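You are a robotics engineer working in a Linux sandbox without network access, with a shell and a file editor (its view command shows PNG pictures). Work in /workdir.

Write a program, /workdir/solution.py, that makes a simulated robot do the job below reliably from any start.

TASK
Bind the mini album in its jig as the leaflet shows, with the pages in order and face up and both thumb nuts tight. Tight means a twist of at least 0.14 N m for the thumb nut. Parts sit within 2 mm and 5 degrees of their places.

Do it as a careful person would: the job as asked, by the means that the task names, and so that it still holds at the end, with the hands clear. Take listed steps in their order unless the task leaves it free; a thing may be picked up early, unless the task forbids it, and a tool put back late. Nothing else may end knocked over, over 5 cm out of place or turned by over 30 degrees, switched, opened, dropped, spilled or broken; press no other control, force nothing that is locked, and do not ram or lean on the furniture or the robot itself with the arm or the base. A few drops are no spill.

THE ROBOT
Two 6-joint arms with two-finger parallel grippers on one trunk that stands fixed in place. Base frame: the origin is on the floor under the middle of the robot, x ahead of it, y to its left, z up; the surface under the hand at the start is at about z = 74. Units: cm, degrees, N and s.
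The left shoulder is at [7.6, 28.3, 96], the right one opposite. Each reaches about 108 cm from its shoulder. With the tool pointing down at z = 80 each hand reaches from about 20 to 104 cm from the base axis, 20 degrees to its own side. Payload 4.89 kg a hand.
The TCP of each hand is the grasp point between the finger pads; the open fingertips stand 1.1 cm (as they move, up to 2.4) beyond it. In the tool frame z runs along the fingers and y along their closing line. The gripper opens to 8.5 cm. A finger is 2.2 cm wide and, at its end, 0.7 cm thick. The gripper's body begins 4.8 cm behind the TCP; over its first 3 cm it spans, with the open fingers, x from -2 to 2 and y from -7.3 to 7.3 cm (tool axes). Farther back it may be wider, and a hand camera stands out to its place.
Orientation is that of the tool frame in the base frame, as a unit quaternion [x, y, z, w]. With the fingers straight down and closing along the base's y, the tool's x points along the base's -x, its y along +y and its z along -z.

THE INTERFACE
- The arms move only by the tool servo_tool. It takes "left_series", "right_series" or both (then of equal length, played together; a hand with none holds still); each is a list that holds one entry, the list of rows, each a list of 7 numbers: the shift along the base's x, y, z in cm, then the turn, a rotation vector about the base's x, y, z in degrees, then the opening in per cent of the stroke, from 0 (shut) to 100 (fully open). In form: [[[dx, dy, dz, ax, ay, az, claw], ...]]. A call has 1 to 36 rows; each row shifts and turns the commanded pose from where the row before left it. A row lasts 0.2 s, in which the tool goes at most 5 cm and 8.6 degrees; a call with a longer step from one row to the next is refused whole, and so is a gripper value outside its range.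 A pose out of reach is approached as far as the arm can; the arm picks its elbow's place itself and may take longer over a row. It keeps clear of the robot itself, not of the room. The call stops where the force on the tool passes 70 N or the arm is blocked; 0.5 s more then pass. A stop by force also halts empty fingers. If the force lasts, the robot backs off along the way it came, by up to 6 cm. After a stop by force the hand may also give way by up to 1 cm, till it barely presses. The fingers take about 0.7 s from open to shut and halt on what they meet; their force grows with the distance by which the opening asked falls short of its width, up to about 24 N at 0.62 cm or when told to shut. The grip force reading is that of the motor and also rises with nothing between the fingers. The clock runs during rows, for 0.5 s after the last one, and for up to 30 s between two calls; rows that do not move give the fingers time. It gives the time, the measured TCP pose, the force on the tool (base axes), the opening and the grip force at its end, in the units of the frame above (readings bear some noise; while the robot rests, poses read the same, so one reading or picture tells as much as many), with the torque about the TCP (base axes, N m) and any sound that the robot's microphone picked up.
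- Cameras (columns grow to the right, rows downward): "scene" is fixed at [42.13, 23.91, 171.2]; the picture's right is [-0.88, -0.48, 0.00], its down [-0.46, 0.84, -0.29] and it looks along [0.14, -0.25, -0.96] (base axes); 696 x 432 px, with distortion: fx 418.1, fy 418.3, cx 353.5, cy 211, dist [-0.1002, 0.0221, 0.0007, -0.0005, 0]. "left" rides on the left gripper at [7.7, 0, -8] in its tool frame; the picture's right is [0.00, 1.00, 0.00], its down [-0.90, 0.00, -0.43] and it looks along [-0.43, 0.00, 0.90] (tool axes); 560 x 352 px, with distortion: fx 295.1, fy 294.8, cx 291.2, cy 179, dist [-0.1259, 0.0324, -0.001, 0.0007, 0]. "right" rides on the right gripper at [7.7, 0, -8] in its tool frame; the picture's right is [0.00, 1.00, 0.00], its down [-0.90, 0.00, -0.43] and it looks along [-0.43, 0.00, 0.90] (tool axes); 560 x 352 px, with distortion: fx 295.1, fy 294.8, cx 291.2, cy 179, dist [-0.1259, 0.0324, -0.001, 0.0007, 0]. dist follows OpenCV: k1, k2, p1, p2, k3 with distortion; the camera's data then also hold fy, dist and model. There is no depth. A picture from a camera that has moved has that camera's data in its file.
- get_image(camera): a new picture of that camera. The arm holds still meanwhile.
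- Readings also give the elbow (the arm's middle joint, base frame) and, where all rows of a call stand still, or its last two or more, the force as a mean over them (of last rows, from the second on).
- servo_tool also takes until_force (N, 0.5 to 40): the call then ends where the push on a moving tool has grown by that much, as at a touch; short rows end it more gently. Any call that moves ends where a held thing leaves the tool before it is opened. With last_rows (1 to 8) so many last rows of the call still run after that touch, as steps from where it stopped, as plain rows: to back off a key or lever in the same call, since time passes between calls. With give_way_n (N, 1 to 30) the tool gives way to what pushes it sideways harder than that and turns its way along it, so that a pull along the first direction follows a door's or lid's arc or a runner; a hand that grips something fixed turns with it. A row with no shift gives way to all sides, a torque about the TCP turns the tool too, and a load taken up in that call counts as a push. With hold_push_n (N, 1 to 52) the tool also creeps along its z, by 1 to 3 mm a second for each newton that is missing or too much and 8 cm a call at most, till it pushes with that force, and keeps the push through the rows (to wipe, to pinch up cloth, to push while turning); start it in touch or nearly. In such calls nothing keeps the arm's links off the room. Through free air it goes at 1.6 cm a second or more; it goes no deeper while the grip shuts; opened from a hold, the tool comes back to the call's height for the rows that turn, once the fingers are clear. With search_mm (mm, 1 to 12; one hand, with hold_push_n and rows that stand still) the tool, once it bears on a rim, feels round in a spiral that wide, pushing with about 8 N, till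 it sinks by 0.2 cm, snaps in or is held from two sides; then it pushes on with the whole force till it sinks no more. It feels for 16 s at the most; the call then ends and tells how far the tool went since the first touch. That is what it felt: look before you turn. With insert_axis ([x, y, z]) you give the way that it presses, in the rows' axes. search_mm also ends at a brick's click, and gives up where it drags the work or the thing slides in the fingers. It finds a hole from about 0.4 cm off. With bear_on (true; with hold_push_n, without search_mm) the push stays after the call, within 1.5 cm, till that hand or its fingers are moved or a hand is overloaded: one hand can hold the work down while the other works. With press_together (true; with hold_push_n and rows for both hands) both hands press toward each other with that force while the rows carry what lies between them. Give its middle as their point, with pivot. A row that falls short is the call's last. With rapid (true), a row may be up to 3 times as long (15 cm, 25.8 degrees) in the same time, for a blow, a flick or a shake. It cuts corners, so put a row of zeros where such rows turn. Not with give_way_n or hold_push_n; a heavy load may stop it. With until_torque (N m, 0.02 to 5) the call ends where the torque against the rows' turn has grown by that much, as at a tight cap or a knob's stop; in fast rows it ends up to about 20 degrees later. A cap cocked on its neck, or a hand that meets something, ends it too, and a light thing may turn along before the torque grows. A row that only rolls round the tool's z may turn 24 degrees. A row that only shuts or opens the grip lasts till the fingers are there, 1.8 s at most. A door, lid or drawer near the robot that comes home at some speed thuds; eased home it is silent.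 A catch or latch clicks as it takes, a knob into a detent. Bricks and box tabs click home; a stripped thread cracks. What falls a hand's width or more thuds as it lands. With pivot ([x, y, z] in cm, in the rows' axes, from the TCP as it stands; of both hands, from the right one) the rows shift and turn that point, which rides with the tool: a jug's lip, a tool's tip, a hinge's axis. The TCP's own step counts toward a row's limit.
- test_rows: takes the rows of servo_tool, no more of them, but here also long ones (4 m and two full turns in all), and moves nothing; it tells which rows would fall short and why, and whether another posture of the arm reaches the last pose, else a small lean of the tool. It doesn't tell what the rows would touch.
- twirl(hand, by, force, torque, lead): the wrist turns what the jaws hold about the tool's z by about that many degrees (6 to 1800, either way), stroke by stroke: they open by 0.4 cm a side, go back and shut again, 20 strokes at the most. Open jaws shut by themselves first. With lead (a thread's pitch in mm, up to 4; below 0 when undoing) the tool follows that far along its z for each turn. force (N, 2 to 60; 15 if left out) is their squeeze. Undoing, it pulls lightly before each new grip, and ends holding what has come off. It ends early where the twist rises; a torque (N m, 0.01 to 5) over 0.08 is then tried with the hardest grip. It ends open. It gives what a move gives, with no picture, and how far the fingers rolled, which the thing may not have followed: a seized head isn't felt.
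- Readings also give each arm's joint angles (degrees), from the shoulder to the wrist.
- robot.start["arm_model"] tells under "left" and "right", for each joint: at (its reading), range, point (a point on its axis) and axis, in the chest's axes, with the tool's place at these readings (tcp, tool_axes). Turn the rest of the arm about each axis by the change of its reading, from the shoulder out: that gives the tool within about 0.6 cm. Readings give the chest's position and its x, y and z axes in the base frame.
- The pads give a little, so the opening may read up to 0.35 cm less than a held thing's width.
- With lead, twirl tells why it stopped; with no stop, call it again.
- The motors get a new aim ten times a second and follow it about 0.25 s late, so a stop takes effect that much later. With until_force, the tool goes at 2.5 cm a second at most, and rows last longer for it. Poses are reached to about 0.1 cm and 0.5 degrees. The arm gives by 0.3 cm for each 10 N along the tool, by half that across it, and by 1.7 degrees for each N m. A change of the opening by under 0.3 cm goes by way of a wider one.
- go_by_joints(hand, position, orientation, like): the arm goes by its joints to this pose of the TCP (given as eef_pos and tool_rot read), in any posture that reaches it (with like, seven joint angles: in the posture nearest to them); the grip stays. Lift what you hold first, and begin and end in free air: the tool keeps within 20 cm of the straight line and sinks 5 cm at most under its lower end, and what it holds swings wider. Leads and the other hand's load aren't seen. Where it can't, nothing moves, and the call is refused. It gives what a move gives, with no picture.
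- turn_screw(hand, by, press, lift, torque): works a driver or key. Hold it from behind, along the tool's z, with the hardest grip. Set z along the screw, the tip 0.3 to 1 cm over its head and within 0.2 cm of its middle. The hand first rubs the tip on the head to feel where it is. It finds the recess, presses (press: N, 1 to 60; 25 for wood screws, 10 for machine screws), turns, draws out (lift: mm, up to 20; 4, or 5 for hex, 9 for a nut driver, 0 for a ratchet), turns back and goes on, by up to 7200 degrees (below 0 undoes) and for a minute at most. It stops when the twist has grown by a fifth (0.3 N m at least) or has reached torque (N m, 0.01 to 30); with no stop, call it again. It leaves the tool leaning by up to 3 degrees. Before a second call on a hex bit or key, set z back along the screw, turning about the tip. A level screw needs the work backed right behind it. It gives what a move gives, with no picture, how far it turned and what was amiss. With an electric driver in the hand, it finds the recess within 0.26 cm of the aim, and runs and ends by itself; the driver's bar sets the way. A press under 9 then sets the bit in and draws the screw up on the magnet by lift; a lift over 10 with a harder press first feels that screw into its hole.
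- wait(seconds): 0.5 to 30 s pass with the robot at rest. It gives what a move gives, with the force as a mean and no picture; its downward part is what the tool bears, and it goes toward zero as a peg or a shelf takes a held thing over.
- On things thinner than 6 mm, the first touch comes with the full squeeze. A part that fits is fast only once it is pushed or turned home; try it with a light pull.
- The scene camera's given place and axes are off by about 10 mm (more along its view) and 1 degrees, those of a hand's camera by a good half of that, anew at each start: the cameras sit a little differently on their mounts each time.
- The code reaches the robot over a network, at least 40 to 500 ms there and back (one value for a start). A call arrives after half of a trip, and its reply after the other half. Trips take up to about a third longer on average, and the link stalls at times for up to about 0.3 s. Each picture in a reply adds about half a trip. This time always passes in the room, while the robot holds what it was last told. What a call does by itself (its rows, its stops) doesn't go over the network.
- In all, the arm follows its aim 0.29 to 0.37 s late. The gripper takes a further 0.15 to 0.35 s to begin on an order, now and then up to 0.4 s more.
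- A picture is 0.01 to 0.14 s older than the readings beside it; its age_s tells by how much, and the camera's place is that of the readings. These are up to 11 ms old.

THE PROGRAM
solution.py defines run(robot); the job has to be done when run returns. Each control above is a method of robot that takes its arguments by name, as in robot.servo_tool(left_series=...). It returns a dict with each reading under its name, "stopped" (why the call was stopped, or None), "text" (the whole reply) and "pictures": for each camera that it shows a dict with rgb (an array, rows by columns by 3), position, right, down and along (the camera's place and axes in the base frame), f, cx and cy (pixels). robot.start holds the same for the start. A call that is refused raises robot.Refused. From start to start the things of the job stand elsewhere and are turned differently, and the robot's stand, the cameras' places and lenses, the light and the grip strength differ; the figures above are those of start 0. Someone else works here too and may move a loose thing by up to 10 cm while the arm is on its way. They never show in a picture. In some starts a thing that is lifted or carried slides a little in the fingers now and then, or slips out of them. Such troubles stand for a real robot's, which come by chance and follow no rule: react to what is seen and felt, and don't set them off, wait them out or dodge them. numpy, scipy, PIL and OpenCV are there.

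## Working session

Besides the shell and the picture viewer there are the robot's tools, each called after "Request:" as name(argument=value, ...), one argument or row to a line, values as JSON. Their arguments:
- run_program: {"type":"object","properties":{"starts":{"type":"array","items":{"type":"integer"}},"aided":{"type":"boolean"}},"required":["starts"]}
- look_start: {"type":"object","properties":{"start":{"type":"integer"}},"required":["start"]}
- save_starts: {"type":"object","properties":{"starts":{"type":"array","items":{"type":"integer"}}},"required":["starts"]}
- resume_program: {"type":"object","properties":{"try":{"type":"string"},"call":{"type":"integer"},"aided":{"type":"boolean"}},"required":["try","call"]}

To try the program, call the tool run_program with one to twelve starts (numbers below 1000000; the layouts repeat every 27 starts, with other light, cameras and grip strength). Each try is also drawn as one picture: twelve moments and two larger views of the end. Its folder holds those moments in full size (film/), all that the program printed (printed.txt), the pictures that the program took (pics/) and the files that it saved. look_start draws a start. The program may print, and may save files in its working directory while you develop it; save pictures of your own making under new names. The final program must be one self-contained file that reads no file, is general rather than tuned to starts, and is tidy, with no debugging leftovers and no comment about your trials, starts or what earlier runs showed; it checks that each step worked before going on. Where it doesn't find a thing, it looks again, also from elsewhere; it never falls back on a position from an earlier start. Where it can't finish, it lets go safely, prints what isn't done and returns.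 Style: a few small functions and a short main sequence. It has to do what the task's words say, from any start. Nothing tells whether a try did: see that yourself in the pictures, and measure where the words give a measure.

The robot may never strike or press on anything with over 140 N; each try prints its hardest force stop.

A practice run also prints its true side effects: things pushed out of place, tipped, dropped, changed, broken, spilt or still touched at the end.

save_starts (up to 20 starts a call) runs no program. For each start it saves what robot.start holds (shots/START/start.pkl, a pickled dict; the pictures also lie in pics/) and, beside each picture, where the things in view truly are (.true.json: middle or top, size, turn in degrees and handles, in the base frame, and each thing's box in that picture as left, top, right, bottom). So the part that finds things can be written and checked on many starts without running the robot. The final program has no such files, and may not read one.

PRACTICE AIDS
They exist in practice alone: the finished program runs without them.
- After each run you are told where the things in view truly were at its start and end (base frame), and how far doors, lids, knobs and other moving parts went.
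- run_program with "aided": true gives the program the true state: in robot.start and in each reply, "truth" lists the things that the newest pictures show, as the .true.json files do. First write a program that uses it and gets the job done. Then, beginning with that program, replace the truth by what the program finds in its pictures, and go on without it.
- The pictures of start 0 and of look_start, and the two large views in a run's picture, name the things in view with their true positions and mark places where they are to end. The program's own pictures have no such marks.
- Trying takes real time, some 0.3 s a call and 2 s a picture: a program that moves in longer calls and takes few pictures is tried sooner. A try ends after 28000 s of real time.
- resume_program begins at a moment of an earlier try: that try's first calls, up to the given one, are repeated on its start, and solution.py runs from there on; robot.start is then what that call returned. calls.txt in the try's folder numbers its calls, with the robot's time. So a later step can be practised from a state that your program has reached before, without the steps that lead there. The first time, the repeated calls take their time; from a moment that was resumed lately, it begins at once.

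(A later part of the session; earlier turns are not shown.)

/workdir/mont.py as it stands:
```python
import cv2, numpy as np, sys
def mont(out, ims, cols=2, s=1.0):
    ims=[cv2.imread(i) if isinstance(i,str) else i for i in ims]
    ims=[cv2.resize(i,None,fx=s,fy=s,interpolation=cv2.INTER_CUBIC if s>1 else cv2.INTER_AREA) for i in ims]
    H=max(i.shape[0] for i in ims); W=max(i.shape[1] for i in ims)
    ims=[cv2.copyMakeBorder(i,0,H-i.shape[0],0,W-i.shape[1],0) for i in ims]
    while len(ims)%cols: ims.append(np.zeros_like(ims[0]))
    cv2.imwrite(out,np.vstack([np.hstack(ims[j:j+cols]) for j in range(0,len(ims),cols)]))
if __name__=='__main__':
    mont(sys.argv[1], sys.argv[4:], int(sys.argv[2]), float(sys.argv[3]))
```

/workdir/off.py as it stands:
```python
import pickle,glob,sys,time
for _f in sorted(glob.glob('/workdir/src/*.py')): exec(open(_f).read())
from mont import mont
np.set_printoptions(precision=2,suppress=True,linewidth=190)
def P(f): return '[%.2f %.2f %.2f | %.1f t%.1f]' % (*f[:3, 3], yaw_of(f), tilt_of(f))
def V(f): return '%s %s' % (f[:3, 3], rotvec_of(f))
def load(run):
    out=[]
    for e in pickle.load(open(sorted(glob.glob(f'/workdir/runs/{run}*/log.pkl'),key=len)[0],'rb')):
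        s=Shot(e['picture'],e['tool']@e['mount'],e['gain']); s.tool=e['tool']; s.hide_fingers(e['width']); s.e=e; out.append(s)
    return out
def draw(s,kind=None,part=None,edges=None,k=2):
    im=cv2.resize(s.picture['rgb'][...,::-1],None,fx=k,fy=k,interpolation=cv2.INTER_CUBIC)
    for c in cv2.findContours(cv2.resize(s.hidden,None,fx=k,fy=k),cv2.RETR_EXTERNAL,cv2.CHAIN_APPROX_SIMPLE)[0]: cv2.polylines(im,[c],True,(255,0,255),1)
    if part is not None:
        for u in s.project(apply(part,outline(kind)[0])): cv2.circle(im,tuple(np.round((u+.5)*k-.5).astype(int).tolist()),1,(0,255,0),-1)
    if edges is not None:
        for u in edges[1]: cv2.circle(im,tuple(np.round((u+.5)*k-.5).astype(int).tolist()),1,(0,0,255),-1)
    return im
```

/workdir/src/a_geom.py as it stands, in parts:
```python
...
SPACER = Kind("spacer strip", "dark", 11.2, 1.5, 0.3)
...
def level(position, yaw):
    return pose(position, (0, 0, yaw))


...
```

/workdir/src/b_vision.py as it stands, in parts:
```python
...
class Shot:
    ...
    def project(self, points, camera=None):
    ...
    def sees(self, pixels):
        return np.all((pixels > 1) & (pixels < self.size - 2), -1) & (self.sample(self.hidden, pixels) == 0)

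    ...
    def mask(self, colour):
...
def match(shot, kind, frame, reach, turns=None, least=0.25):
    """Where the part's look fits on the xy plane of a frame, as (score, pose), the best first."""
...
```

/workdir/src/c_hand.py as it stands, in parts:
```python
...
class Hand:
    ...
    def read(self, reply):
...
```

Request:
run_program(
  starts=[0,1,4,7,10,13,15,17,19,23,25,26],
)

```text
start 0: the program ran to its end; ended at 784 s after 458 calls; force stops 0; side effects: none; picture: runs/030_start0/film.png
truly, at the start (base frame, cm): album page middle [54.5, -22.5, 75.4], turned -83.0 degrees; spacer strip middle [75.6, 15.8, 75.3], turned -106.0 degrees; album page middle [68.6, 17.9, 75.4], turned -106.0 degrees; spacer strip middle [71.9, -20.2, 75.3], turned -83.0 degrees; album page middle [52.5, 22.7, 75.4], turned -106.0 degrees; spacer strip middle [77.1, -19.5, 75.3], turned -83.0 degrees; album page middle [60.6, 20.3, 75.3], turned -106.0 degrees; album cover middle [63.4, -21.3, 75.3], turned -83.0 degrees; thumb nut middle [84.6, 25.1, 74.7], turned 131.0 degrees; thumb nut middle [79.4, -4.0, 74.7], turned -101.0 degrees; ribbed rest middle [65.4, -21.0, 74.6], turned -83.0 degrees; album back board middle [66.1, -2.0, 76.8], turned -90.0 degrees; ribbed rest middle [63.3, 19.5, 74.6], turned -106.0 degrees
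truly, at the end (base frame, cm): album page middle [66.2, -2.0, 75.7], turned -90.0 degrees; album page middle [66.2, -2.0, 76.2], turned -90.0 degrees; album page middle [66.2, -2.0, 76.7], turned -90.0 degrees; album cover middle [66.1, -2.0, 77.4], turned -90.0 degrees; thumb nut middle [68.0, 1.8, 78.2], turned 126.0 degrees; thumb nut middle [68.0, -5.8, 78.2], turned -146.0 degrees; ribbed rest middle [65.4, -21.0, 74.6], turned -83.0 degrees; ribbed rest middle [63.3, 19.5, 74.6], turned -106.0 degrees; house roof middle [68.7, -65.5, 77.9], turned -90.0 degrees; clock tower middle [56.7, -69.0, 76.0], turned -90.0 degrees; album back board middle [66.1, -2.0, 76.8], turned -90.0 degrees
The album is bound and both thumb nuts are tight.

start 1: the program ran to its end; ended at 972 s after 493 calls; force stops 0; side effects: none; picture: runs/030_start1/film.png
truly, at the start (base frame, cm): album page middle [73.8, -18.6, 75.4], turned -90.0 degrees; spacer strip middle [97.8, 34.1, 75.3], turned -74.0 degrees; album page middle [90.8, 32.0, 75.4], turned -74.0 degrees; spacer strip middle [91.3, -18.5, 75.3], turned -90.0 degrees; album page middle [74.7, 27.3, 75.4], turned -74.0 degrees; spacer strip middle [96.6, -18.5, 75.3], turned -90.0 degrees; album page middle [82.8, 29.7, 75.3], turned -74.0 degrees; album cover middle [82.8, -18.6, 75.3], turned -90.0 degrees; thumb nut middle [98.6, 4.9, 74.7], turned -148.0 degrees; thumb nut middle [65.8, -7.3, 74.7], turned 1.0 degrees; ribbed rest middle [85.5, 30.5, 74.6], turned -74.0 degrees
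truly, at the end (base frame, cm): album page middle [81.2, 3.0, 75.7], turned -90.0 degrees; album page middle [81.2, 2.9, 76.2], turned -90.0 degrees; album page middle [81.2, 3.0, 76.7], turned -90.0 degrees; album cover middle [81.1, 3.0, 77.4], turned -90.0 degrees; thumb nut middle [83.0, 6.8, 78.2], turned 170.0 degrees; thumb nut middle [83.0, -0.8, 78.2], turned -49.0 degrees; clock tower middle [71.7, -64.0, 76.0], turned -90.0 degrees; ribbed rest middle [85.5, 30.5, 74.6], turned -74.0 degrees; ribbed rest middle [84.8, -18.5, 74.6], turned -90.0 degrees; house roof middle [83.7, -60.5, 77.9], turned -90.0 degrees
The album is bound and both thumb nuts are tight.

start 4: the program ran to its end; ended at 694 s after 404 calls; force stops 0; side effects: none; picture: runs/030_start4/film.png
truly, at the start (base frame, cm): album page middle [61.6, -23.6, 75.4], turned -95.0 degrees; spacer strip middle [85.4, 28.9, 75.3], turned -86.0 degrees; album page middle [78.1, 28.4, 75.4], turned -86.0 degrees; spacer strip middle [79.0, -25.0, 75.3], turned -95.0 degrees; album page middle [61.3, 27.3, 75.4], turned -86.0 degrees; spacer strip middle [84.3, -25.4, 75.3], turned -95.0 degrees; album page middle [69.7, 27.9, 75.3], turned -86.0 degrees; album cover middle [70.5, -24.3, 75.3], turned -95.0 degrees; thumb nut middle [80.3, 4.8, 74.7], turned -20.0 degrees; thumb nut middle [87.6, 1.8, 74.7], turned 154.0 degrees; ribbed rest middle [72.5, -24.5, 74.6], turned -95.0 degrees; ribbed rest middle [72.6, 28.1, 74.6], turned -86.0 degrees; album back board middle [71.1, 3.0, 76.8], turned -90.0 degrees
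truly, at the end (base frame, cm): album page middle [71.3, 3.0, 75.7], turned -90.0 degrees; album page middle [71.2, 3.0, 76.2], turned -90.0 degrees; album page middle [71.2, 3.0, 76.7], turned -90.0 degrees; album cover middle [71.1, 3.0, 77.4], turned -90.0 degrees; thumb nut middle [73.0, 6.8, 78.2], turned -12.0 degrees; thumb nut middle [73.0, -0.8, 78.2], turned 166.0 degrees; ribbed rest middle [72.6, 28.1, 74.6], turned -86.0 degrees; ribbed rest middle [72.5, -24.5, 74.6], turned -95.0 degrees; clock tower middle [61.7, -64.0, 76.0], turned -90.0 degrees; house roof middle [73.7, -60.5, 77.9], turned -90.0 degrees; tower spire middle [60.2, -72.5, 76.5], turned -90.0 degrees; album back board middle [71.1, 3.0, 76.8], turned -90.0 degrees
The album is bound and both thumb nuts are tight.

start 7: the program ran to its end; ended at 460 s after 281 calls; force stops 0; side effects: none; picture: runs/030_start7/film.png
truly, at the start (base frame, cm): album page middle [66.5, -18.6, 75.4], turned -84.0 degrees; spacer strip middle [90.6, 33.3, 75.3], turned -87.0 degrees; album page middle [83.3, 32.9, 75.4], turned -87.0 degrees; spacer strip middle [83.9, -16.9, 75.3], turned -84.0 degrees; album page middle [66.5, 32.2, 75.4], turned -87.0 degrees; spacer strip middle [89.2, -16.4, 75.3], turned -84.0 degrees; album page middle [74.9, 32.6, 75.3], turned -87.0 degrees; album cover middle [75.5, -17.8, 75.3], turned -84.0 degrees; thumb nut middle [94.5, 0.7, 74.7], turned -48.0 degrees; thumb nut middle [92.6, 19.4, 74.7], turned -42.0 degrees; ribbed rest middle [77.8, 32.7, 74.6], turned -87.0 degrees; ribbed rest middle [77.5, -17.6, 74.6], turned -84.0 degrees; album back board middle [76.1, 8.0, 76.8], turned -90.0 degrees
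truly, at the end (base frame, cm): album page middle [76.2, 7.9, 75.7], turned -90.0 degrees; album page middle [76.2, 8.0, 76.2], turned -90.0 degrees; album page middle [76.2, 8.0, 76.7], turned -90.0 degrees; spacer strip middle [81.4, -0.3, 74.7], turned -96.0 degrees; album page middle [74.9, 32.6, 75.3], turned -87.0 degrees; album cover middle [75.5, -17.8, 75.3], turned -84.0 degrees; thumb nut middle [94.5, 0.7, 74.7], turned -48.0 degrees; thumb nut middle [92.6, 19.4, 74.7], turned -42.0 degrees; ribbed rest middle [77.8, 32.7, 74.6], turned -87.0 degrees; clock tower middle [66.7, -59.0, 76.0], turned -90.0 degrees; house roof middle [78.7, -55.5, 77.9], turned -90.0 degrees; ribbed rest middle [77.5, -17.6, 74.6], turned -84.0 degrees; tower spire middle [65.2, -67.5, 76.5], turned -90.0 degrees; album back board middle [76.1, 8.0, 76.8], turned -90.0 degrees
Stopped because no loose spacer strip was found. Not done: spacer strip, pink page, cover, thumb nut, thumb nut.

start 10: the program ran to its end; ended at 556 s after 292 calls; force stops 0; side effects: none; picture: runs/030_start10/film.png
truly, at the start (base frame, cm): album page middle [72.9, -26.2, 75.4], turned -75.0 degrees; spacer strip middle [94.0, 20.2, 75.3], turned -104.0 degrees; album page middle [86.9, 22.0, 75.4], turned -104.0 degrees; spacer strip middle [89.8, -21.8, 75.3], turned -75.0 degrees; album page middle [70.7, 26.2, 75.4], turned -104.0 degrees; spacer strip middle [95.0, -20.4, 75.3], turned -75.0 degrees; album page middle [78.8, 24.1, 75.3], turned -104.0 degrees; album cover middle [81.6, -23.9, 75.3], turned -75.0 degrees; thumb nut middle [92.9, 7.4, 74.7], turned -83.0 degrees; thumb nut middle [62.5, -0.6, 74.7], turned -16.0 degrees; album back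 board middle [76.1, 3.0, 76.8], turned -90.0 degrees; ribbed rest middle [83.5, -23.4, 74.6], turned -75.0 degrees; ribbed rest middle [81.6, 23.4, 74.6], turned -104.0 degrees
truly, at the end (base frame, cm): album page middle [76.1, 3.0, 75.7], turned -90.0 degrees; album page middle [76.2, 3.0, 76.2], turned -90.0 degrees; spacer strip middle [81.3, -6.0, 74.8], turned -109.0 degrees; album page middle [76.2, 3.0, 76.7], turned -90.0 degrees; album page middle [78.8, 24.1, 75.3], turned -104.0 degrees; album cover middle [81.6, -23.9, 75.3], turned -75.0 degrees; thumb nut middle [92.9, 7.4, 74.7], turned -83.0 degrees; thumb nut middle [62.5, -0.6, 74.7], turned -16.0 degrees; clock tower middle [66.7, -64.0, 76.0], turned -90.0 degrees; ribbed rest middle [81.6, 23.4, 74.6], turned -104.0 degrees; house roof middle [78.7, -60.5, 77.9], turned -90.0 degrees; ribbed rest middle [83.5, -23.4, 74.6], turned -75.0 degrees; tower spire middle [65.2, -72.5, 76.5], turned -90.0 degrees
Stopped because no loose spacer strip was found. Not done: spacer strip, pink page, cover, thumb nut, thumb nut.

start 13: the program ran to its end; ended at 498 s after 319 calls; force stops 0; side effects: none; picture: runs/030_start13/film.png
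truly, at the start (base frame, cm): album page middle [66.1, -18.7, 75.4], turned -112.0 degrees; spacer strip middle [88.0, 28.2, 75.3], turned -66.0 degrees; album page middle [81.3, 25.2, 75.4], turned -66.0 degrees; spacer strip middle [82.3, -25.1, 75.3], turned -112.0 degrees; album page middle [65.9, 18.5, 75.4], turned -66.0 degrees; spacer strip middle [87.3, -27.1, 75.3], turned -112.0 degrees; album page middle [73.6, 21.9, 75.3], turned -66.0 degrees; album cover middle [74.4, -22.0, 75.3], turned -112.0 degrees; thumb nut middle [87.7, -0.8, 74.7], turned -33.0 degrees; thumb nut middle [90.9, 6.2, 74.7], turned 141.0 degrees; ribbed rest middle [76.3, 23.0, 74.6], turned -66.0 degrees; ribbed rest middle [76.3, -22.7, 74.6], turned -112.0 degrees; album back board middle [76.1, -2.0, 76.8], turned -90.0 degrees
truly, at the end (base frame, cm): album page middle [76.2, -2.0, 75.7], turned -90.0 degrees; album page middle [76.3, -2.0, 76.2], turned -90.0 degrees; spacer strip middle [83.1, -5.0, 74.1], turned -94.0 degrees; album page middle [65.9, 18.5, 75.4], turned -66.0 degrees; spacer strip middle [87.3, -27.1, 75.3], turned -112.0 degrees; album page middle [73.6, 21.9, 75.3], turned -66.0 degrees; album cover middle [74.4, -22.0, 75.3], turned -112.0 degrees; thumb nut middle [87.7, -0.8, 74.7], turned -33.0 degrees; thumb nut middle [90.9, 6.2, 74.7], turned 141.0 degrees; ribbed rest middle [76.3, 23.0, 74.6], turned -66.0 degrees; ribbed rest middle [76.3, -22.7, 74.6], turned -112.0 degrees; clock tower middle [66.7, -69.0, 76.0], turned -90.0 degrees; house roof middle [78.7, -65.5, 77.9], turned -90.0 degrees
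Stopped because the spacer strip did not get onto the posts. Not done: spacer strip, blue page, spacer strip, pink page, cover, thumb nut, thumb nut.

start 15: the program ran to its end; ended at 368 s after 190 calls; force stops 0; side effects: none; picture: runs/030_start15/film.png
truly, at the start (base frame, cm): album page middle [74.2, -33.6, 75.4], turned -64.0 degrees; spacer strip middle [103.2, 24.6, 75.3], turned -94.0 degrees; album page middle [95.9, 25.1, 75.4], turned -94.0 degrees; spacer strip middle [90.0, -26.1, 75.3], turned -64.0 degrees; album page middle [79.1, 26.4, 75.4], turned -94.0 degrees; spacer strip middle [94.7, -23.8, 75.3], turned -64.0 degrees; album page middle [87.5, 25.8, 75.3], turned -94.0 degrees; album cover middle [82.3, -29.7, 75.3], turned -64.0 degrees; thumb nut middle [79.8, 10.8, 74.7], turned -28.0 degrees; thumb nut middle [68.2, -2.4, 74.7], turned 89.0 degrees; ribbed rest middle [84.1, -28.9, 74.6], turned -64.0 degrees; ribbed rest middle [90.4, 25.5, 74.6], turned -94.0 degrees
truly, at the end (base frame, cm): 
Stopped because the spacer strip did not get onto the posts. Not done: spacer strip, yellow page, spacer strip, blue page, spacer strip, pink page, cover, thumb nut, thumb nut.

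start 17: the program ran to its end; ended at 672 s after 354 calls; force stops 0; side effects: none; picture: runs/030_start17/film.png
truly, at the start (base frame, cm): album page middle [70.3, -21.6, 75.4], turned -114.0 degrees; spacer strip middle [87.3, 29.2, 75.3], turned -76.0 degrees; album page middle [80.3, 27.4, 75.4], turned -76.0 degrees; spacer strip middle [86.3, -28.7, 75.3], turned -114.0 degrees; album page middle [64.0, 23.2, 75.4], turned -76.0 degrees; spacer strip middle [91.1, -30.9, 75.3], turned -114.0 degrees; album page middle [72.1, 25.3, 75.3], turned -76.0 degrees; album cover middle [78.5, -25.3, 75.3], turned -114.0 degrees; thumb nut middle [90.1, 1.0, 74.7], turned 47.0 degrees; thumb nut middle [58.0, -20.0, 74.7], turned -45.0 degrees; ribbed rest middle [74.9, 26.0, 74.6], turned -76.0 degrees; album back board middle [76.1, -2.0, 76.8], turned -90.0 degrees
truly, at the end (base frame, cm): album page middle [76.1, -2.0, 75.7], turned -90.0 degrees; spacer strip middle [80.4, 1.7, 75.9], turned -93.0 degrees; album page middle [76.2, -2.0, 76.2], turned -89.0 degrees; spacer strip middle [77.9, -2.1, 76.4], turned -90.0 degrees; album page middle [76.1, -2.0, 76.7], turned -90.0 degrees; spacer strip middle [78.0, -2.0, 75.9], turned -90.0 degrees; album page middle [72.1, 25.3, 75.3], turned -76.0 degrees; album cover middle [78.5, -25.3, 75.3], turned -114.0 degrees; thumb nut middle [90.1, 1.0, 74.7], turned 47.0 degrees; thumb nut middle [58.0, -20.0, 74.7], turned -45.0 degrees; ribbed rest middle [74.9, 26.0, 74.6], turned -76.0 degrees; ribbed rest middle [80.3, -26.1, 74.6], turned -114.0 degrees; clock tower middle [66.7, -69.0, 76.0], turned -90.0 degrees; house roof middle [78.7, -65.5, 77.9], turned -90.0 degrees
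Stopped because no loose spacer strip was found. Not done: spacer strip, pink page, cover, thumb nut, thumb nut.

start 19: the program ran to its end; ended at 902 s after 483 calls; force stops 0; side effects: none; picture: runs/030_start19/film.png
truly, at the start (base frame, cm): album page middle [70.4, -30.7, 75.4], turned -78.0 degrees; spacer strip middle [93.3, 19.7, 75.3], turned -110.0 degrees; album page middle [86.4, 22.1, 75.4], turned -110.0 degrees; spacer strip middle [87.5, -27.1, 75.3], turned -78.0 degrees; album page middle [70.6, 27.9, 75.4], turned -110.0 degrees; spacer strip middle [92.7, -26.0, 75.3], turned -78.0 degrees; album page middle [78.5, 25.0, 75.3], turned -110.0 degrees; album cover middle [79.2, -28.8, 75.3], turned -78.0 degrees; thumb nut middle [82.1, -14.8, 74.7], turned -51.0 degrees; thumb nut middle [68.4, -13.9, 74.7], turned 69.0 degrees; ribbed rest middle [81.1, -28.4, 74.6], turned -78.0 degrees; ribbed rest middle [81.2, 24.0, 74.6], turned -110.0 degrees; album back board middle [81.1, -2.0, 76.8], turned -90.0 degrees
truly, at the end (base frame, cm): album page middle [81.2, -2.1, 75.7], turned -91.0 degrees; album page middle [81.2, -2.1, 76.2], turned -90.0 degrees; album page middle [81.3, -2.1, 76.7], turned -90.0 degrees; album page middle [81.2, -2.0, 77.1], turned -90.0 degrees; album cover middle [81.1, -2.1, 77.4], turned -90.0 degrees; thumb nut middle [83.0, 1.7, 78.2], turned -92.0 degrees; thumb nut middle [83.0, -5.8, 78.2], turned 27.0 degrees; ribbed rest middle [81.1, -28.4, 74.6], turned -78.0 degrees; ribbed rest middle [81.2, 24.0, 74.6], turned -110.0 degrees; clock tower middle [71.7, -69.0, 76.0], turned -90.0 degrees
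The album is bound and both thumb nuts are tight.

start 23: the program ran to its end; ended at 772 s after 395 calls; force stops 0; side effects: none; picture: runs/030_start23/film.png
truly, at the start (base frame, cm): album page middle [79.5, -19.9, 75.4], turned -90.0 degrees; spacer strip middle [100.0, 30.1, 75.3], turned -107.0 degrees; album page middle [93.0, 32.2, 75.4], turned -107.0 degrees; spacer strip middle [97.0, -20.0, 75.3], turned -90.0 degrees; album page middle [76.9, 37.1, 75.4], turned -107.0 degrees; spacer strip middle [102.3, -20.0, 75.3], turned -90.0 degrees; album page middle [85.0, 34.7, 75.3], turned -107.0 degrees; album cover middle [88.5, -19.9, 75.3], turned -90.0 degrees; thumb nut middle [69.7, 9.8, 74.7], turned 46.0 degrees; thumb nut middle [78.5, -7.0, 74.7], turned 79.0 degrees; ribbed rest middle [87.7, 33.8, 74.6], turned -107.0 degrees
truly, at the end (base frame, cm): album page middle [86.2, 8.0, 75.7], turned -90.0 degrees; album page middle [86.2, 7.9, 76.2], turned -89.0 degrees; spacer strip middle [88.0, 8.0, 77.6], turned -90.0 degrees; album page middle [76.9, 37.1, 75.4], turned -107.0 degrees; spacer strip middle [93.2, -1.6, 74.7], turned -91.0 degrees; album page middle [85.0, 34.7, 75.3], turned -107.0 degrees; album cover middle [88.9, -19.9, 75.3], turned -90.0 degrees; thumb nut middle [69.7, 9.8, 74.7], turned 46.0 degrees; thumb nut middle [78.5, -7.0, 74.7], turned 79.0 degrees; clock tower middle [76.7, -59.0, 76.0], turned -90.0 degrees; ribbed rest middle [87.7, 33.8, 74.6], turned -107.0 degrees; tower spire middle [75.2, -67.5, 76.5], turned -90.0 degrees
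Stopped because the spacer strip does not slide down the posts. Not done: spacer strip, blue page, spacer strip, pink page, cover, thumb nut, thumb nut.

start 25: the program ran to its end; ended at 1092 s after 563 calls; force stops 0; side effects: none; picture: runs/030_start25/film.png
truly, at the start (base frame, cm): album page middle [54.0, -26.3, 75.4], turned -100.0 degrees; spacer strip middle [82.6, 25.5, 75.3], turned -88.0 degrees; album page middle [75.3, 25.2, 75.4], turned -88.0 degrees; spacer strip middle [71.3, -29.4, 75.3], turned -100.0 degrees; album page middle [58.5, 24.4, 75.4], turned -88.0 degrees; spacer strip middle [76.5, -30.3, 75.3], turned -100.0 degrees; album page middle [66.9, 24.8, 75.3], turned -88.0 degrees; album cover middle [62.9, -27.9, 75.3], turned -100.0 degrees; thumb nut middle [76.6, -9.1, 74.7], turned -120.0 degrees; thumb nut middle [58.2, 8.1, 74.7], turned -6.0 degrees; ribbed rest middle [64.9, -28.3, 74.6], turned -100.0 degrees; ribbed rest middle [69.8, 24.9, 74.6], turned -88.0 degrees; album back board middle [66.1, -2.0, 76.8], turned -90.0 degrees; leaflet middle [98.7, -4.9, 87.1], turned -89.0 degrees
truly, at the end (base frame, cm): album page middle [66.2, -2.0, 75.7], turned -89.0 degrees; album page middle [66.2, -2.0, 76.2], turned -90.0 degrees; album page middle [66.2, -2.1, 76.7], turned -90.0 degrees; album cover middle [66.1, -2.0, 77.4], turned -90.0 degrees; thumb nut middle [68.0, -5.8, 78.2], turned -164.0 degrees; thumb nut middle [68.0, 1.8, 78.2], turned 5.0 degrees; ribbed rest middle [64.9, -28.3, 74.6], turned -100.0 degrees; ribbed rest middle [69.8, 24.9, 74.6], turned -88.0 degrees; house roof middle [68.7, -65.5, 77.9], turned -90.0 degrees; clock tower middle [56.7, -69.0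, 76.0], turned -90.0 degrees; album back board middle [66.1, -2.0, 76.8], turned -90.0 degrees
The album is bound and both thumb nuts are tight.

start 26: the program ran to its end; ended at 306 s after 181 calls; force stops 0; side effects: none; picture: runs/030_start26/film.png
truly, at the start (base frame, cm): album page middle [80.1, -22.9, 75.4], turned -91.0 degrees; spacer strip middle [97.7, 24.9, 75.3], turned -101.0 degrees; album page middle [90.5, 26.3, 75.4], turned -101.0 degrees; spacer strip middle [97.6, -23.1, 75.3], turned -91.0 degrees; album page middle [74.0, 29.4, 75.4], turned -101.0 degrees; spacer strip middle [102.9, -23.2, 75.3], turned -91.0 degrees; album page middle [82.3, 27.8, 75.3], turned -101.0 degrees; album cover middle [89.1, -23.0, 75.3], turned -91.0 degrees; thumb nut middle [76.3, -5.3, 74.7], turned -129.0 degrees; thumb nut middle [71.2, -0.6, 74.7], turned -32.0 degrees; ribbed rest middle [85.1, 27.3, 74.6], turned -101.0 degrees; album back board middle [86.1, 3.0, 76.8], turned -90.0 degrees
truly, at the end (base frame, cm): 
Stopped because the spacer strip did not get onto the posts. Not done: spacer strip, yellow page, spacer strip, blue page, spacer strip, pink page, cover, thumb nut, thumb nut.
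```

```bash
cd /workdir; cat > dsum.py <<'E'
import sys,re,glob
import numpy as np
only=sys.argv[3] if len(sys.argv)>3 else ''
for r in sorted(glob.glob('/workdir/runs/'+sys.argv[1]+'*')):
    print('==',r.split('/')[-1]); cur=''; n_look=0; show=False; jig=None
    def flush():
        if show and only in cur.split('|')[0] and (n_look>1 or '!!' in cur or 'all' in sys.argv): print(cur, '(%d)'%n_look)
    for l in open(r+'/notes.txt'):
        l=l.strip(); n=[float(x) for x in re.findall(r'-?\d+\.?\d*',l)]
        if l.startswith('mount'): jig=np.array(n[6:8])
        elif l.startswith('MARK'): flush(); cur='@%s'%l.split()[1]; show=False; n_look=0
        elif l.startswith('x DROP'): show=True; cur+=' '+l[7:].replace(' page','').replace(' strip','')
        elif show:
            if l.startswith('look'):
                n_look+=1
                if n_look<=int(sys.argv[2]): cur+=' | [%.1f %.1f %.2f y%.0f t%.0f]'%(n[-7]-jig[0],n[-6]-jig[1],*n[-5:-2])+('' if n[-2]>0.7 and n[-1]>0.55 else ' a%.2f f%.2f'%(n[-2],n[-1]))
            elif n_look<=int(sys.argv[2]):
                if l.startswith('lean'): cur+=' G%d,%d,%d'%tuple(n[:3])
                elif l.startswith('grip'): cur+=' w%.1f'%n[6]
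                elif l.startswith('TROU') and 'dropped' not in l: cur+=' !!'+l.split()[2][:4]
                elif l.startswith('x ways'): cur+=' S'+'rlfn'[int(np.argmin(n))]
                elif l.startswith('x down'): cur+='e' if n[0]>0 else 't'; p=np.array(n[1:4]); cur+='%.1f'%(p[2]-2.38)
                elif l.startswith('x swept'): cur+='>%.1f'%np.hypot(*(np.array(n[:2])-p[:2]))
                elif l.startswith('lying'): cur+=' lying'
    flush()
E
python3 dsum.py 030 6 | cut -c1-400
```

```text
== 030_start0
@139 spacer 4 4 6 | [4.0 4.0 75.39 y-95 t5] Sft75.7>0.2 | [4.5 4.0 75.51 y-98 t4] G0,0,-4 w1.5 (2)
== 030_start1
== 030_start10
@97 yellow 1 2 6 | [0.4 -0.4 75.39 y-91 t0] a0.33 f0.60 | [0.3 -0.2 75.69 y-91 t2] a0.27 f0.61 | [0.5 2.4 77.73 y-91 t38] Sne77.5>3.4 | [-1.1 2.6 76.24 y-90 t0] G0,0,1 w5.2 (4)
== 030_start13
@161 spacer 3 -3 6 | [5.0 -2.9 75.49 y-86 t0] G0,0,-1 w0.6 !!grip | [4.9 -2.8 75.19 y-86 t2] Sft75.5>0.4 | [6.4 -3.4 74.79 y-94 t2] G14,0,-4 !!fing | [6.4 -3.0 74.29 y-94 t0] Sft74.4>0.2 | [6.6 -3.0 74.29 y-94 t0] G4,0,-4 !!fing | [6.6 -3.0 74.29 y-94 t0] G4,0,-4 !!fing (13)
== 030_start15
@43 red -0 -0 6 | [-0.6 1.9 76.11 y-88 t30] a0.55 f0.72 Snt78.5>4.8 | [-0.6 1.4 76.56 y-88 t26] G0,0,2 w5.3 (2)
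== 030_start17
@80 spacer 6 -10 6 | [6.3 -10.0 74.32 y-112 t0] G0,-2,0 !!fing | [6.3 -10.0 74.33 y-112 t0] G0,0,0 !!fing | [6.3 -10.0 74.32 y-111 t0] G0,0,0 Sft74.3>0.5 | [6.6 -10.1 74.33 y-111 t0] G0,0,0 w1.4 (4)
@153 yellow -0 0 5 | [1.9 0.3 76.14 y90 t19] a0.42 f0.62 | [-0.3 -1.9 76.76 y-93 t29] G0,0,-1 w5.2 (2)
@204 spacer 3 4 6 | [4.1 3.7 75.70 y-94 t9] G0,-2,-4 w0.7 !!grip | [10.2 -26.7 75.52 y-114 t0] G0,0,0 w1.5 (2)
@258 blue -1 3 6 | [2.1 2.4 73.56 y94 t4] a0.34 f0.62 | [-1.3 2.7 76.72 y-86 t1] G0,0,1 w5.2 (2)
== 030_start19
@63 spacer 4 5 6 | [3.0 5.0 76.44 y-92 t3] G0,0,-1 w0.7 !!grip | [3.1 4.8 76.18 y-94 t2] G0,0,-1 w1.6 (2)
== 030_start23
@43 red -0 0 6 | [-0.6 0.2 76.97 y-90 t34] Sne78.0>0.2 | [-0.7 0.3 76.88 y-90 t30] Sne77.7>0.3 | [-0.8 0.3 76.89 y-90 t30] Sne77.6>0.3 | [-0.8 0.3 76.88 y-90 t30] Sne77.6>0.2 | [-0.8 0.2 76.88 y-90 t29] Sne77.6>0.2 | [-0.7 0.3 76.90 y-90 t30] Sne77.6>0.2 (8)
@198 yellow -0 -0 6 | [-0.3 -1.5 76.26 y-91 t24] a0.70 f0.66 G-10,0,-4 w4.9 | [-0.3 -1.7 76.23 y-91 t23] a0.69 f0.65 G-8,0,-4 w5.0 | [-1.0 -0.3 76.23 y-90 t0] G0,0,0 w5.2 !!yell | [-0.4 -1.5 76.83 y-91 t29] G0,0,-2 Sne78.1>0.5 | [-0.8 -0.4 76.97 y-91 t28] a0.69 f0.76 G-2,0,0 w5.2 (5)
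== 030_start25
@43 red 0 0 6 | [-0.2 0.3 77.21 y-90 t38] a0.57 f0.81 Sne77.3>0.1 | [-0.7 1.7 76.36 y-89 t26] G0,0,3 w5.2 | [0.2 -0.4 77.41 y-90 t42] a0.60 f0.78 Sre75.5>0.5 | [0.1 -0.6 77.29 y-90 t42] a0.60 f0.78 Sre75.5>2.8 | [0.2 -3.2 77.34 y-90 t42] a0.66 f0.83 Sre75.5>0.4 | [0.2 -3.2 77.29 y-90 t42] a0.60 f0.81 Sre75.5>0.4 (11)
== 030_start26
@85 spacer 5 -7 6 | [7.5 -7.0 74.28 y-91 t0] Sre74.1>0.3 | [7.6 -7.0 74.28 y-91 t0] Sre74.2>0.8 | [7.6 -7.5 74.28 y-91 t0] Sre74.2>0.5 | [7.6 -7.7 74.28 y-91 t0] Sre74.2>0.4 | [7.6 -7.9 74.28 y-90 t0] Sre74.2>0.4 | [7.6 -8.1 74.27 y-90 t0] Sre74.2>0.3 (13)
== 030_start4
@124 spacer 2 0 6 | [4.4 0.0 75.56 y-90 t6] Sft75.9>3.4 | [4.6 0.0 75.33 y-90 t6] Sft75.5>0.5 | [5.1 0.0 75.48 y-90 t0] G0,0,0 w1.5 (3)
== 030_start7
@84 spacer 1 -0 6 | [0.9 -0.3 76.26 y-90 t4] G0,0,0 w0.5 !!grip | [0.4 -0.2 76.19 y-90 t0] G0,0,0 w1.5 (2)
```

```bash
cd /workdir; grep -h -A1 "x down" runs/030_start{26,13,23}/notes.txt | grep -v "^--" | cut -c1-170 | awk 'NR<=8 || (NR>26 && NR<36)'; for s in 7 10 15 17; do echo == $s; tac runs/030_start$s/notes.txt | sed '/MARK/q' | tac | grep -v "^above\|^touch\|^scan\|^stack" | head -14 | cut -c1-130; done
```

```text
x down 1.5 [93.21  2.86 76.52] F [-0.6 -0.5  0.3] w 0.0 stopped in row 10 (right hand): the force on the tool changed by as much as was asked; the
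x swept [93.22  2.59 76.55] F [-0.5 -0.5  0.9] w 0.0 stopped in row 4 (right hand): the force on the tool changed by as much as was asked; the 
x down 1.5 [93.05  2.81 76.53] F [-0.2  0.4  1.2] w 0.01 stopped in row 10 (right hand): the force on the tool changed by as much as was asked; the
x swept [93.17  2.01 76.55] F [-0.4  0.1  0.5] w 0.01 stopped in row 6 (right hand): the force on the tool changed by as much as was asked; the 
x down 1.5 [93.23  2.38 76.53] F [-0.4  0.7  0.3] w 0.0 stopped in row 10 (right hand): the force on the tool changed by as much as was asked; the
x swept [93.35  1.85 76.53] F [ 0.  -1.   0.7] w 0.0 stopped in row 5 (right hand): the force on the tool changed by as much as was asked; the 
x down 1.5 [93.15  2.2  76.54] F [ 0.3 -0.7  1.5] w 0.0 stopped in row 10 (right hand): the force on the tool changed by as much as was asked; the
x swept [93.22  1.83 76.53] F [ 0.  -0.3  1. ] w 0.0 stopped in row 4 (right hand): the force on the tool changed by as much as was asked; the 
x down -1.5 [81.13 -4.82 77.84] F [-0.3 -0.6  1. ] w 0.0 stopped in row 10 (right hand): the force on the tool changed by as much as was asked; the
x swept [81.53 -4.8  77.62] F [ 0.6 -0.1 -0.3] w 0.0 stopped in row 3 (right hand): the force on the tool changed by as much as was asked; the 
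x down -1.5 [82.36 -5.13 76.8 ] F [ 1.1  0.5 -0.1] w 0.01 stopped in row 10 (right hand): the force on the tool changed by as much as was asked; the
x swept [82.59 -5.1  76.63] F [ 0.2 -0.5  1.3] w 0.01 stopped in row 3 (right hand): the force on the tool changed by as much as was asked; the 
x down -1.5 [82.7  -4.95 76.64] F [0.3 0.3 0.2] w 0.0 stopped in row 10 (right hand): the force on the tool changed by as much as was asked; the
x swept [82.83 -4.95 76.65] F [ 0.6 -1.1  1.2] w 0.0 stopped in row 2 (right hand): the force on the tool changed by as much as was asked; the 
x down -1.5 [82.67 -5.33 76.61] F [ 0.1 -0.2  1. ] w 0.01 stopped in row 10 (right hand): the force on the tool changed by as much as was asked; the
x swept [82.86 -5.34 76.65] F [-0.2 -0.6 -0.4] w 0.01 stopped in row 3 (right hand): the force on the tool changed by as much as was asked; the 
x down -1.5 [82.94 -5.17 76.63] F [0.1 0.  1.2] w 0.02 stopped in row 10 (right hand): the force on the tool changed by as much as was asked; the
== 7
MARK 227 add spacer strip t=366 cpu=20
look spacer strip [89.18 -16.45 75.51 | -84.6 t0.0] 0.94 0.96
lean 0 0 0 0.7
grip [ 89.14 -16.54  77.15] F [-0.11  0.02  0.24] w 1.46 
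x DROP spacer strip 6 -9 6
TROUBLE dropped
== 10
MARK 237 add spacer strip t=446 cpu=24
look spacer strip [89.82 -21.78 75.41 | -75.5 t0.0] 0.94 0.95
lean 0 0 0 0.7
grip [ 89.86 -21.77  77.24] F [ 0.03  0.   -0.15] w 1.48 
x DROP spacer strip 6 -9 6
TROUBLE dropped
== 15
MARK 91 add spacer strip t=177 cpu=17
look spacer strip [103.18 24.59 75.46 | -94.3 t0.0] 0.97 0.92
lean 18 0 0 0.47
grip [102.61  24.58  77.15] F [ 0.   -0.15  0.03] w 1.47 
carried [87.57 -2.02 81.72] F [-1.1  0.7  0.1] w 0.68 stopped in row 12 (left hand): the held thing left the tool; the commanded p
TROUBLE the spacer strip did not reach the posts: stopped in row 12 (left hand): the held thing left the tool; the commanded pose 
look spacer strip [93.08 -2.75 74.33 | -92.4 t0.0] 0.96 0.94
x ways [0.73 1.6  1.76 1.98]
x down 1.5 [92.75  4.19 76.55] F [ 0.  -0.6  0.9] w 0.0 stopped in row 10 (right hand): the force on the tool changed by as much a
x swept [92.83  3.44 76.53] F [ 0.4 -0.5  0.5] w 0.0 stopped in row 5 (right hand): the force on the tool changed by as much as wa
look spacer strip [93.07 -3.04 74.33 | -92.3 t0.0] 0.92 0.94
x ways [0.69 1.57 1.74 1.98]
x down 1.5 [92.75  3.84 76.53] F [0.1 0.6 0.5] w 0.0 stopped in row 10 (right hand): the force on the tool changed by as much as w
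x swept [92.84  3.41 76.55] F [ 0.  -0.7 -0.2] w 0.0 stopped in row 4 (right hand): the force on the tool changed by as much as wa
== 17
MARK 309 add spacer strip t=578 cpu=36
```

```bash
cd /workdir; cat > t4.py <<'E'
exec(open('off.py').read())
ims=[]
for run,jig,sp in (('030_start7',(76.1,8),(81.4,-.3,74.8)),('030_start10',(76.1,3),(81.3,-6,74.9)),('030_start17',(76.1,-2),(80.4,1.7,76.0))):
    S=load(run); row=[]
    k=max(i for i,s in enumerate(S) if s.e['who'] in('look_at_stack',))
    for s in S[k+1:]:
        u=s.project(np.array(sp))
        f=match(s,SPACER,level((*sp[:2],75.4),0),4,least=-1)[0]
        if s.sees(u):
            print(run,s.e['who'],s.e['side'],u,'%.2f'%f[0],P(f[1]),s.e.get('notes',''))
            if len(row)<4 and 50<u[0]<510 and 30<u[1]<320:
                im=cv2.getRectSubPix(s.picture['rgb'][...,::-1].copy(),(170,110),tuple(map(float,u))); m=cv2.getRectSubPix((s.mask('dark')*255).astype(np.uint8),(170,110),tuple(map(float,u)))
                row.append(cv2.resize(np.vstack([im,cv2.cvtColor(m,cv2.COLOR_GRAY2BGR)]),None,fx=1.8,fy=1.6))
    row+=[np.zeros_like(row[0])]*(4-len(row)); ims.append(np.hstack(row))
cv2.imwrite('my/lost_sp.png',np.vstack(ims))
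E
python3 t4.py | cut -c1-140; sed -n '/MARK 204/,/MARK 258/p' runs/030_start17/notes.txt | cut -c1-100 | head -20
```

```text
MARK 204 add spacer strip t=368 cpu=23
look spacer strip [87.37 29.16 75.49 | -75.7 t0.0] 0.97 0.99
lean 0 0 0 0.7
above [0.04 0.04 0.04] [87.41 29.2  78.93] F [ 0.2 -0.9 -1.1] w 2.84 
grip [87.44 29.12 77.21] F [ 0.06  0.07 -0.1 ] w 1.45 
x DROP spacer strip 3 4 6
TROUBLE dropped
scan 1.3 -0.03
stack [-2.41  0.42  1.09] [-34.49   2.1   -2.76] 0.51 0.41
look spacer strip [80.18 1.71 75.70 | -94.4 t9.1] 0.78 0.86
lean 0 -2 -4 0.11
above [0.01 0.05 0.06] [81.12  5.84 79.53] F [-0.2 -0.4 -0.1] w 2.84 
grip [80.82  5.77 77.83] F [-0.09  0.28  0.28] w 0.67 
TROUBLE the grip on the spacer strip failed
scan 1.75 0.3
stack [-2.35  0.18  1.78] [-11.67   1.98  -1.65] 0.4 0.7
look spacer strip [86.28 -28.70 75.52 | -113.8 t0.0] 0.96 0.96
lean 0 0 0 0.7
above [-0.04  0.04 -0.06] [ 86.24 -28.66  78.86] F [-0.4  0.3 -0.3] w 2.85 
grip [ 86.25 -28.69  77.18] F [-0.17 -0.09 -0.03] w 1.46 Traceback (most recent call last):
  File "/workdir/t4.py", line 9, in <module>
    if s.sees(u):
       ~~~~~~^^^
  File "<string>", line 71, in sees
  File "<string>", line 65, in sample
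    raise RuntimeError('input and output rank must be > 0')
RuntimeError: input and output rank must be > 0
```

View /workdir/my/lost_sp.png

```text
The path /workdir/my/lost_sp.png does not exist. Please provide a valid path.
```

```bash
cd /workdir; sed -i 's/if s.sees(u):/if s.sees(u[None])[0]:/' t4.py; python3 t4.py | cut -c1-140
```

```text
030_start7 overview right [300.96 195.09] 0.12 [80.95 -0.30 75.40 | 85.0 t0.0] 
030_start7 overview right [328.41 225.35] 0.21 [80.80 -1.80 75.40 | 85.0 t0.0] 
030_start7 overview left [129.4  228.56] 0.21 [80.95 -1.50 75.40 | 80.0 t0.0] 
030_start7 overview right [341.68 128.49] 0.07 [81.10 -0.15 75.40 | 85.0 t0.0] 
030_start7 overview left [ 79.19 130.24] 0.08 [81.10 -0.30 75.40 | 85.0 t0.0] 
030_start7 overview right [200.02 117.05] 0.06 [81.10 -0.15 75.40 | 85.0 t0.0] 
030_start7 overview left [157.81 112.93] 0.03 [81.10 -0.15 75.40 | 85.0 t0.0] 
030_start7 overview right [490.63 117.38] 0.06 [81.40 3.60 75.40 | 85.0 t0.0] 
030_start7 overview right [232.04 304.07] 0.30 [80.65 -2.40 75.40 | 80.0 t0.0] 
030_start7 overview left [200.38 309.49] 0.21 [80.65 -1.95 75.40 | 75.0 t0.0] 
030_start10 overview right [294.23 201.78] -0.13 [81.00 -5.10 75.40 | 70.0 t0.0] 
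030_start10 overview right [320.86 230.28] -0.13 [81.30 -3.75 75.40 | 80.0 t0.0] 
030_start10 overview left [120.31 223.57] 0.08 [85.20 -5.10 75.40 | 140.0 t0.0] 
030_start10 overview right [329.63 132.94] -0.26 [81.15 -4.80 75.40 | 70.0 t0.0] 
030_start10 overview left [ 65.97 121.15] -0.15 [81.15 -4.80 75.40 | 70.0 t0.0] 
030_start10 overview right [195.76 124.5 ] -0.29 [81.15 -4.50 75.40 | 70.0 t0.0] 
030_start10 overview left [144.9  100.39] -0.28 [81.15 -4.65 75.40 | 70.0 t0.0] 
030_start10 overview right [476.33 122.69] 0.11 [81.00 -6.00 75.40 | 70.0 t0.0] 
030_start10 overview right [222.68 309.9 ] 0.23 [80.10 -7.05 75.40 | 70.0 t0.0] 
030_start10 overview left [191.21 303.59] 0.24 [80.40 -6.30 75.40 | 70.0 t0.0] 
030_start17 overview left [214.55 225.03] 0.72 [80.70 1.70 75.40 | 85.0 t0.0] 
030_start17 locate_flat left [285.32 180.24] 0.03 [79.65 -1.60 75.40 | 85.0 t0.0] 
030_start17 overview right [426.14 223.23] 0.59 [80.70 1.55 75.40 | 85.0 t0.0] 
030_start17 locate_flat left [284.39 169.23] 0.02 [79.65 -1.90 75.40 | 85.0 t0.0] 
030_start17 overview left [186.18 116.67] 0.50 [80.70 1.70 75.40 | 85.0 t0.0] 
030_start17 overview right [473.11 117.26] 0.45 [80.70 2.00 75.40 | 90.0 t0.0] 
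030_start17 locate_flat left [285.74 186.66] -0.12 [79.65 -0.40 75.40 | 75.0 t0.0] 
030_start17 overview left [313.94  94.04] 0.41 [80.70 2.00 75.40 | 90.0 t0.0] 
030_start17 overview right [376.08  89.11] 0.22 [80.70 2.15 75.40 | 90.0 t0.0] 
030_start17 overview left [ 13.67 103.35] 0.31 [80.70 2.90 75.40 | 90.0 t0.0] 
030_start17 overview left [307.33 306.51] 0.40 [81.45 1.55 75.40 | 85.0 t0.0] 
030_start17 locate_flat left [270.86 187.79] 0.06 [79.65 -1.75 75.40 | 85.0 t0.0] 
030_start17 overview right [345.41 307.37] 0.27 [81.60 4.25 75.40 | 90.0 t0.0] 
```

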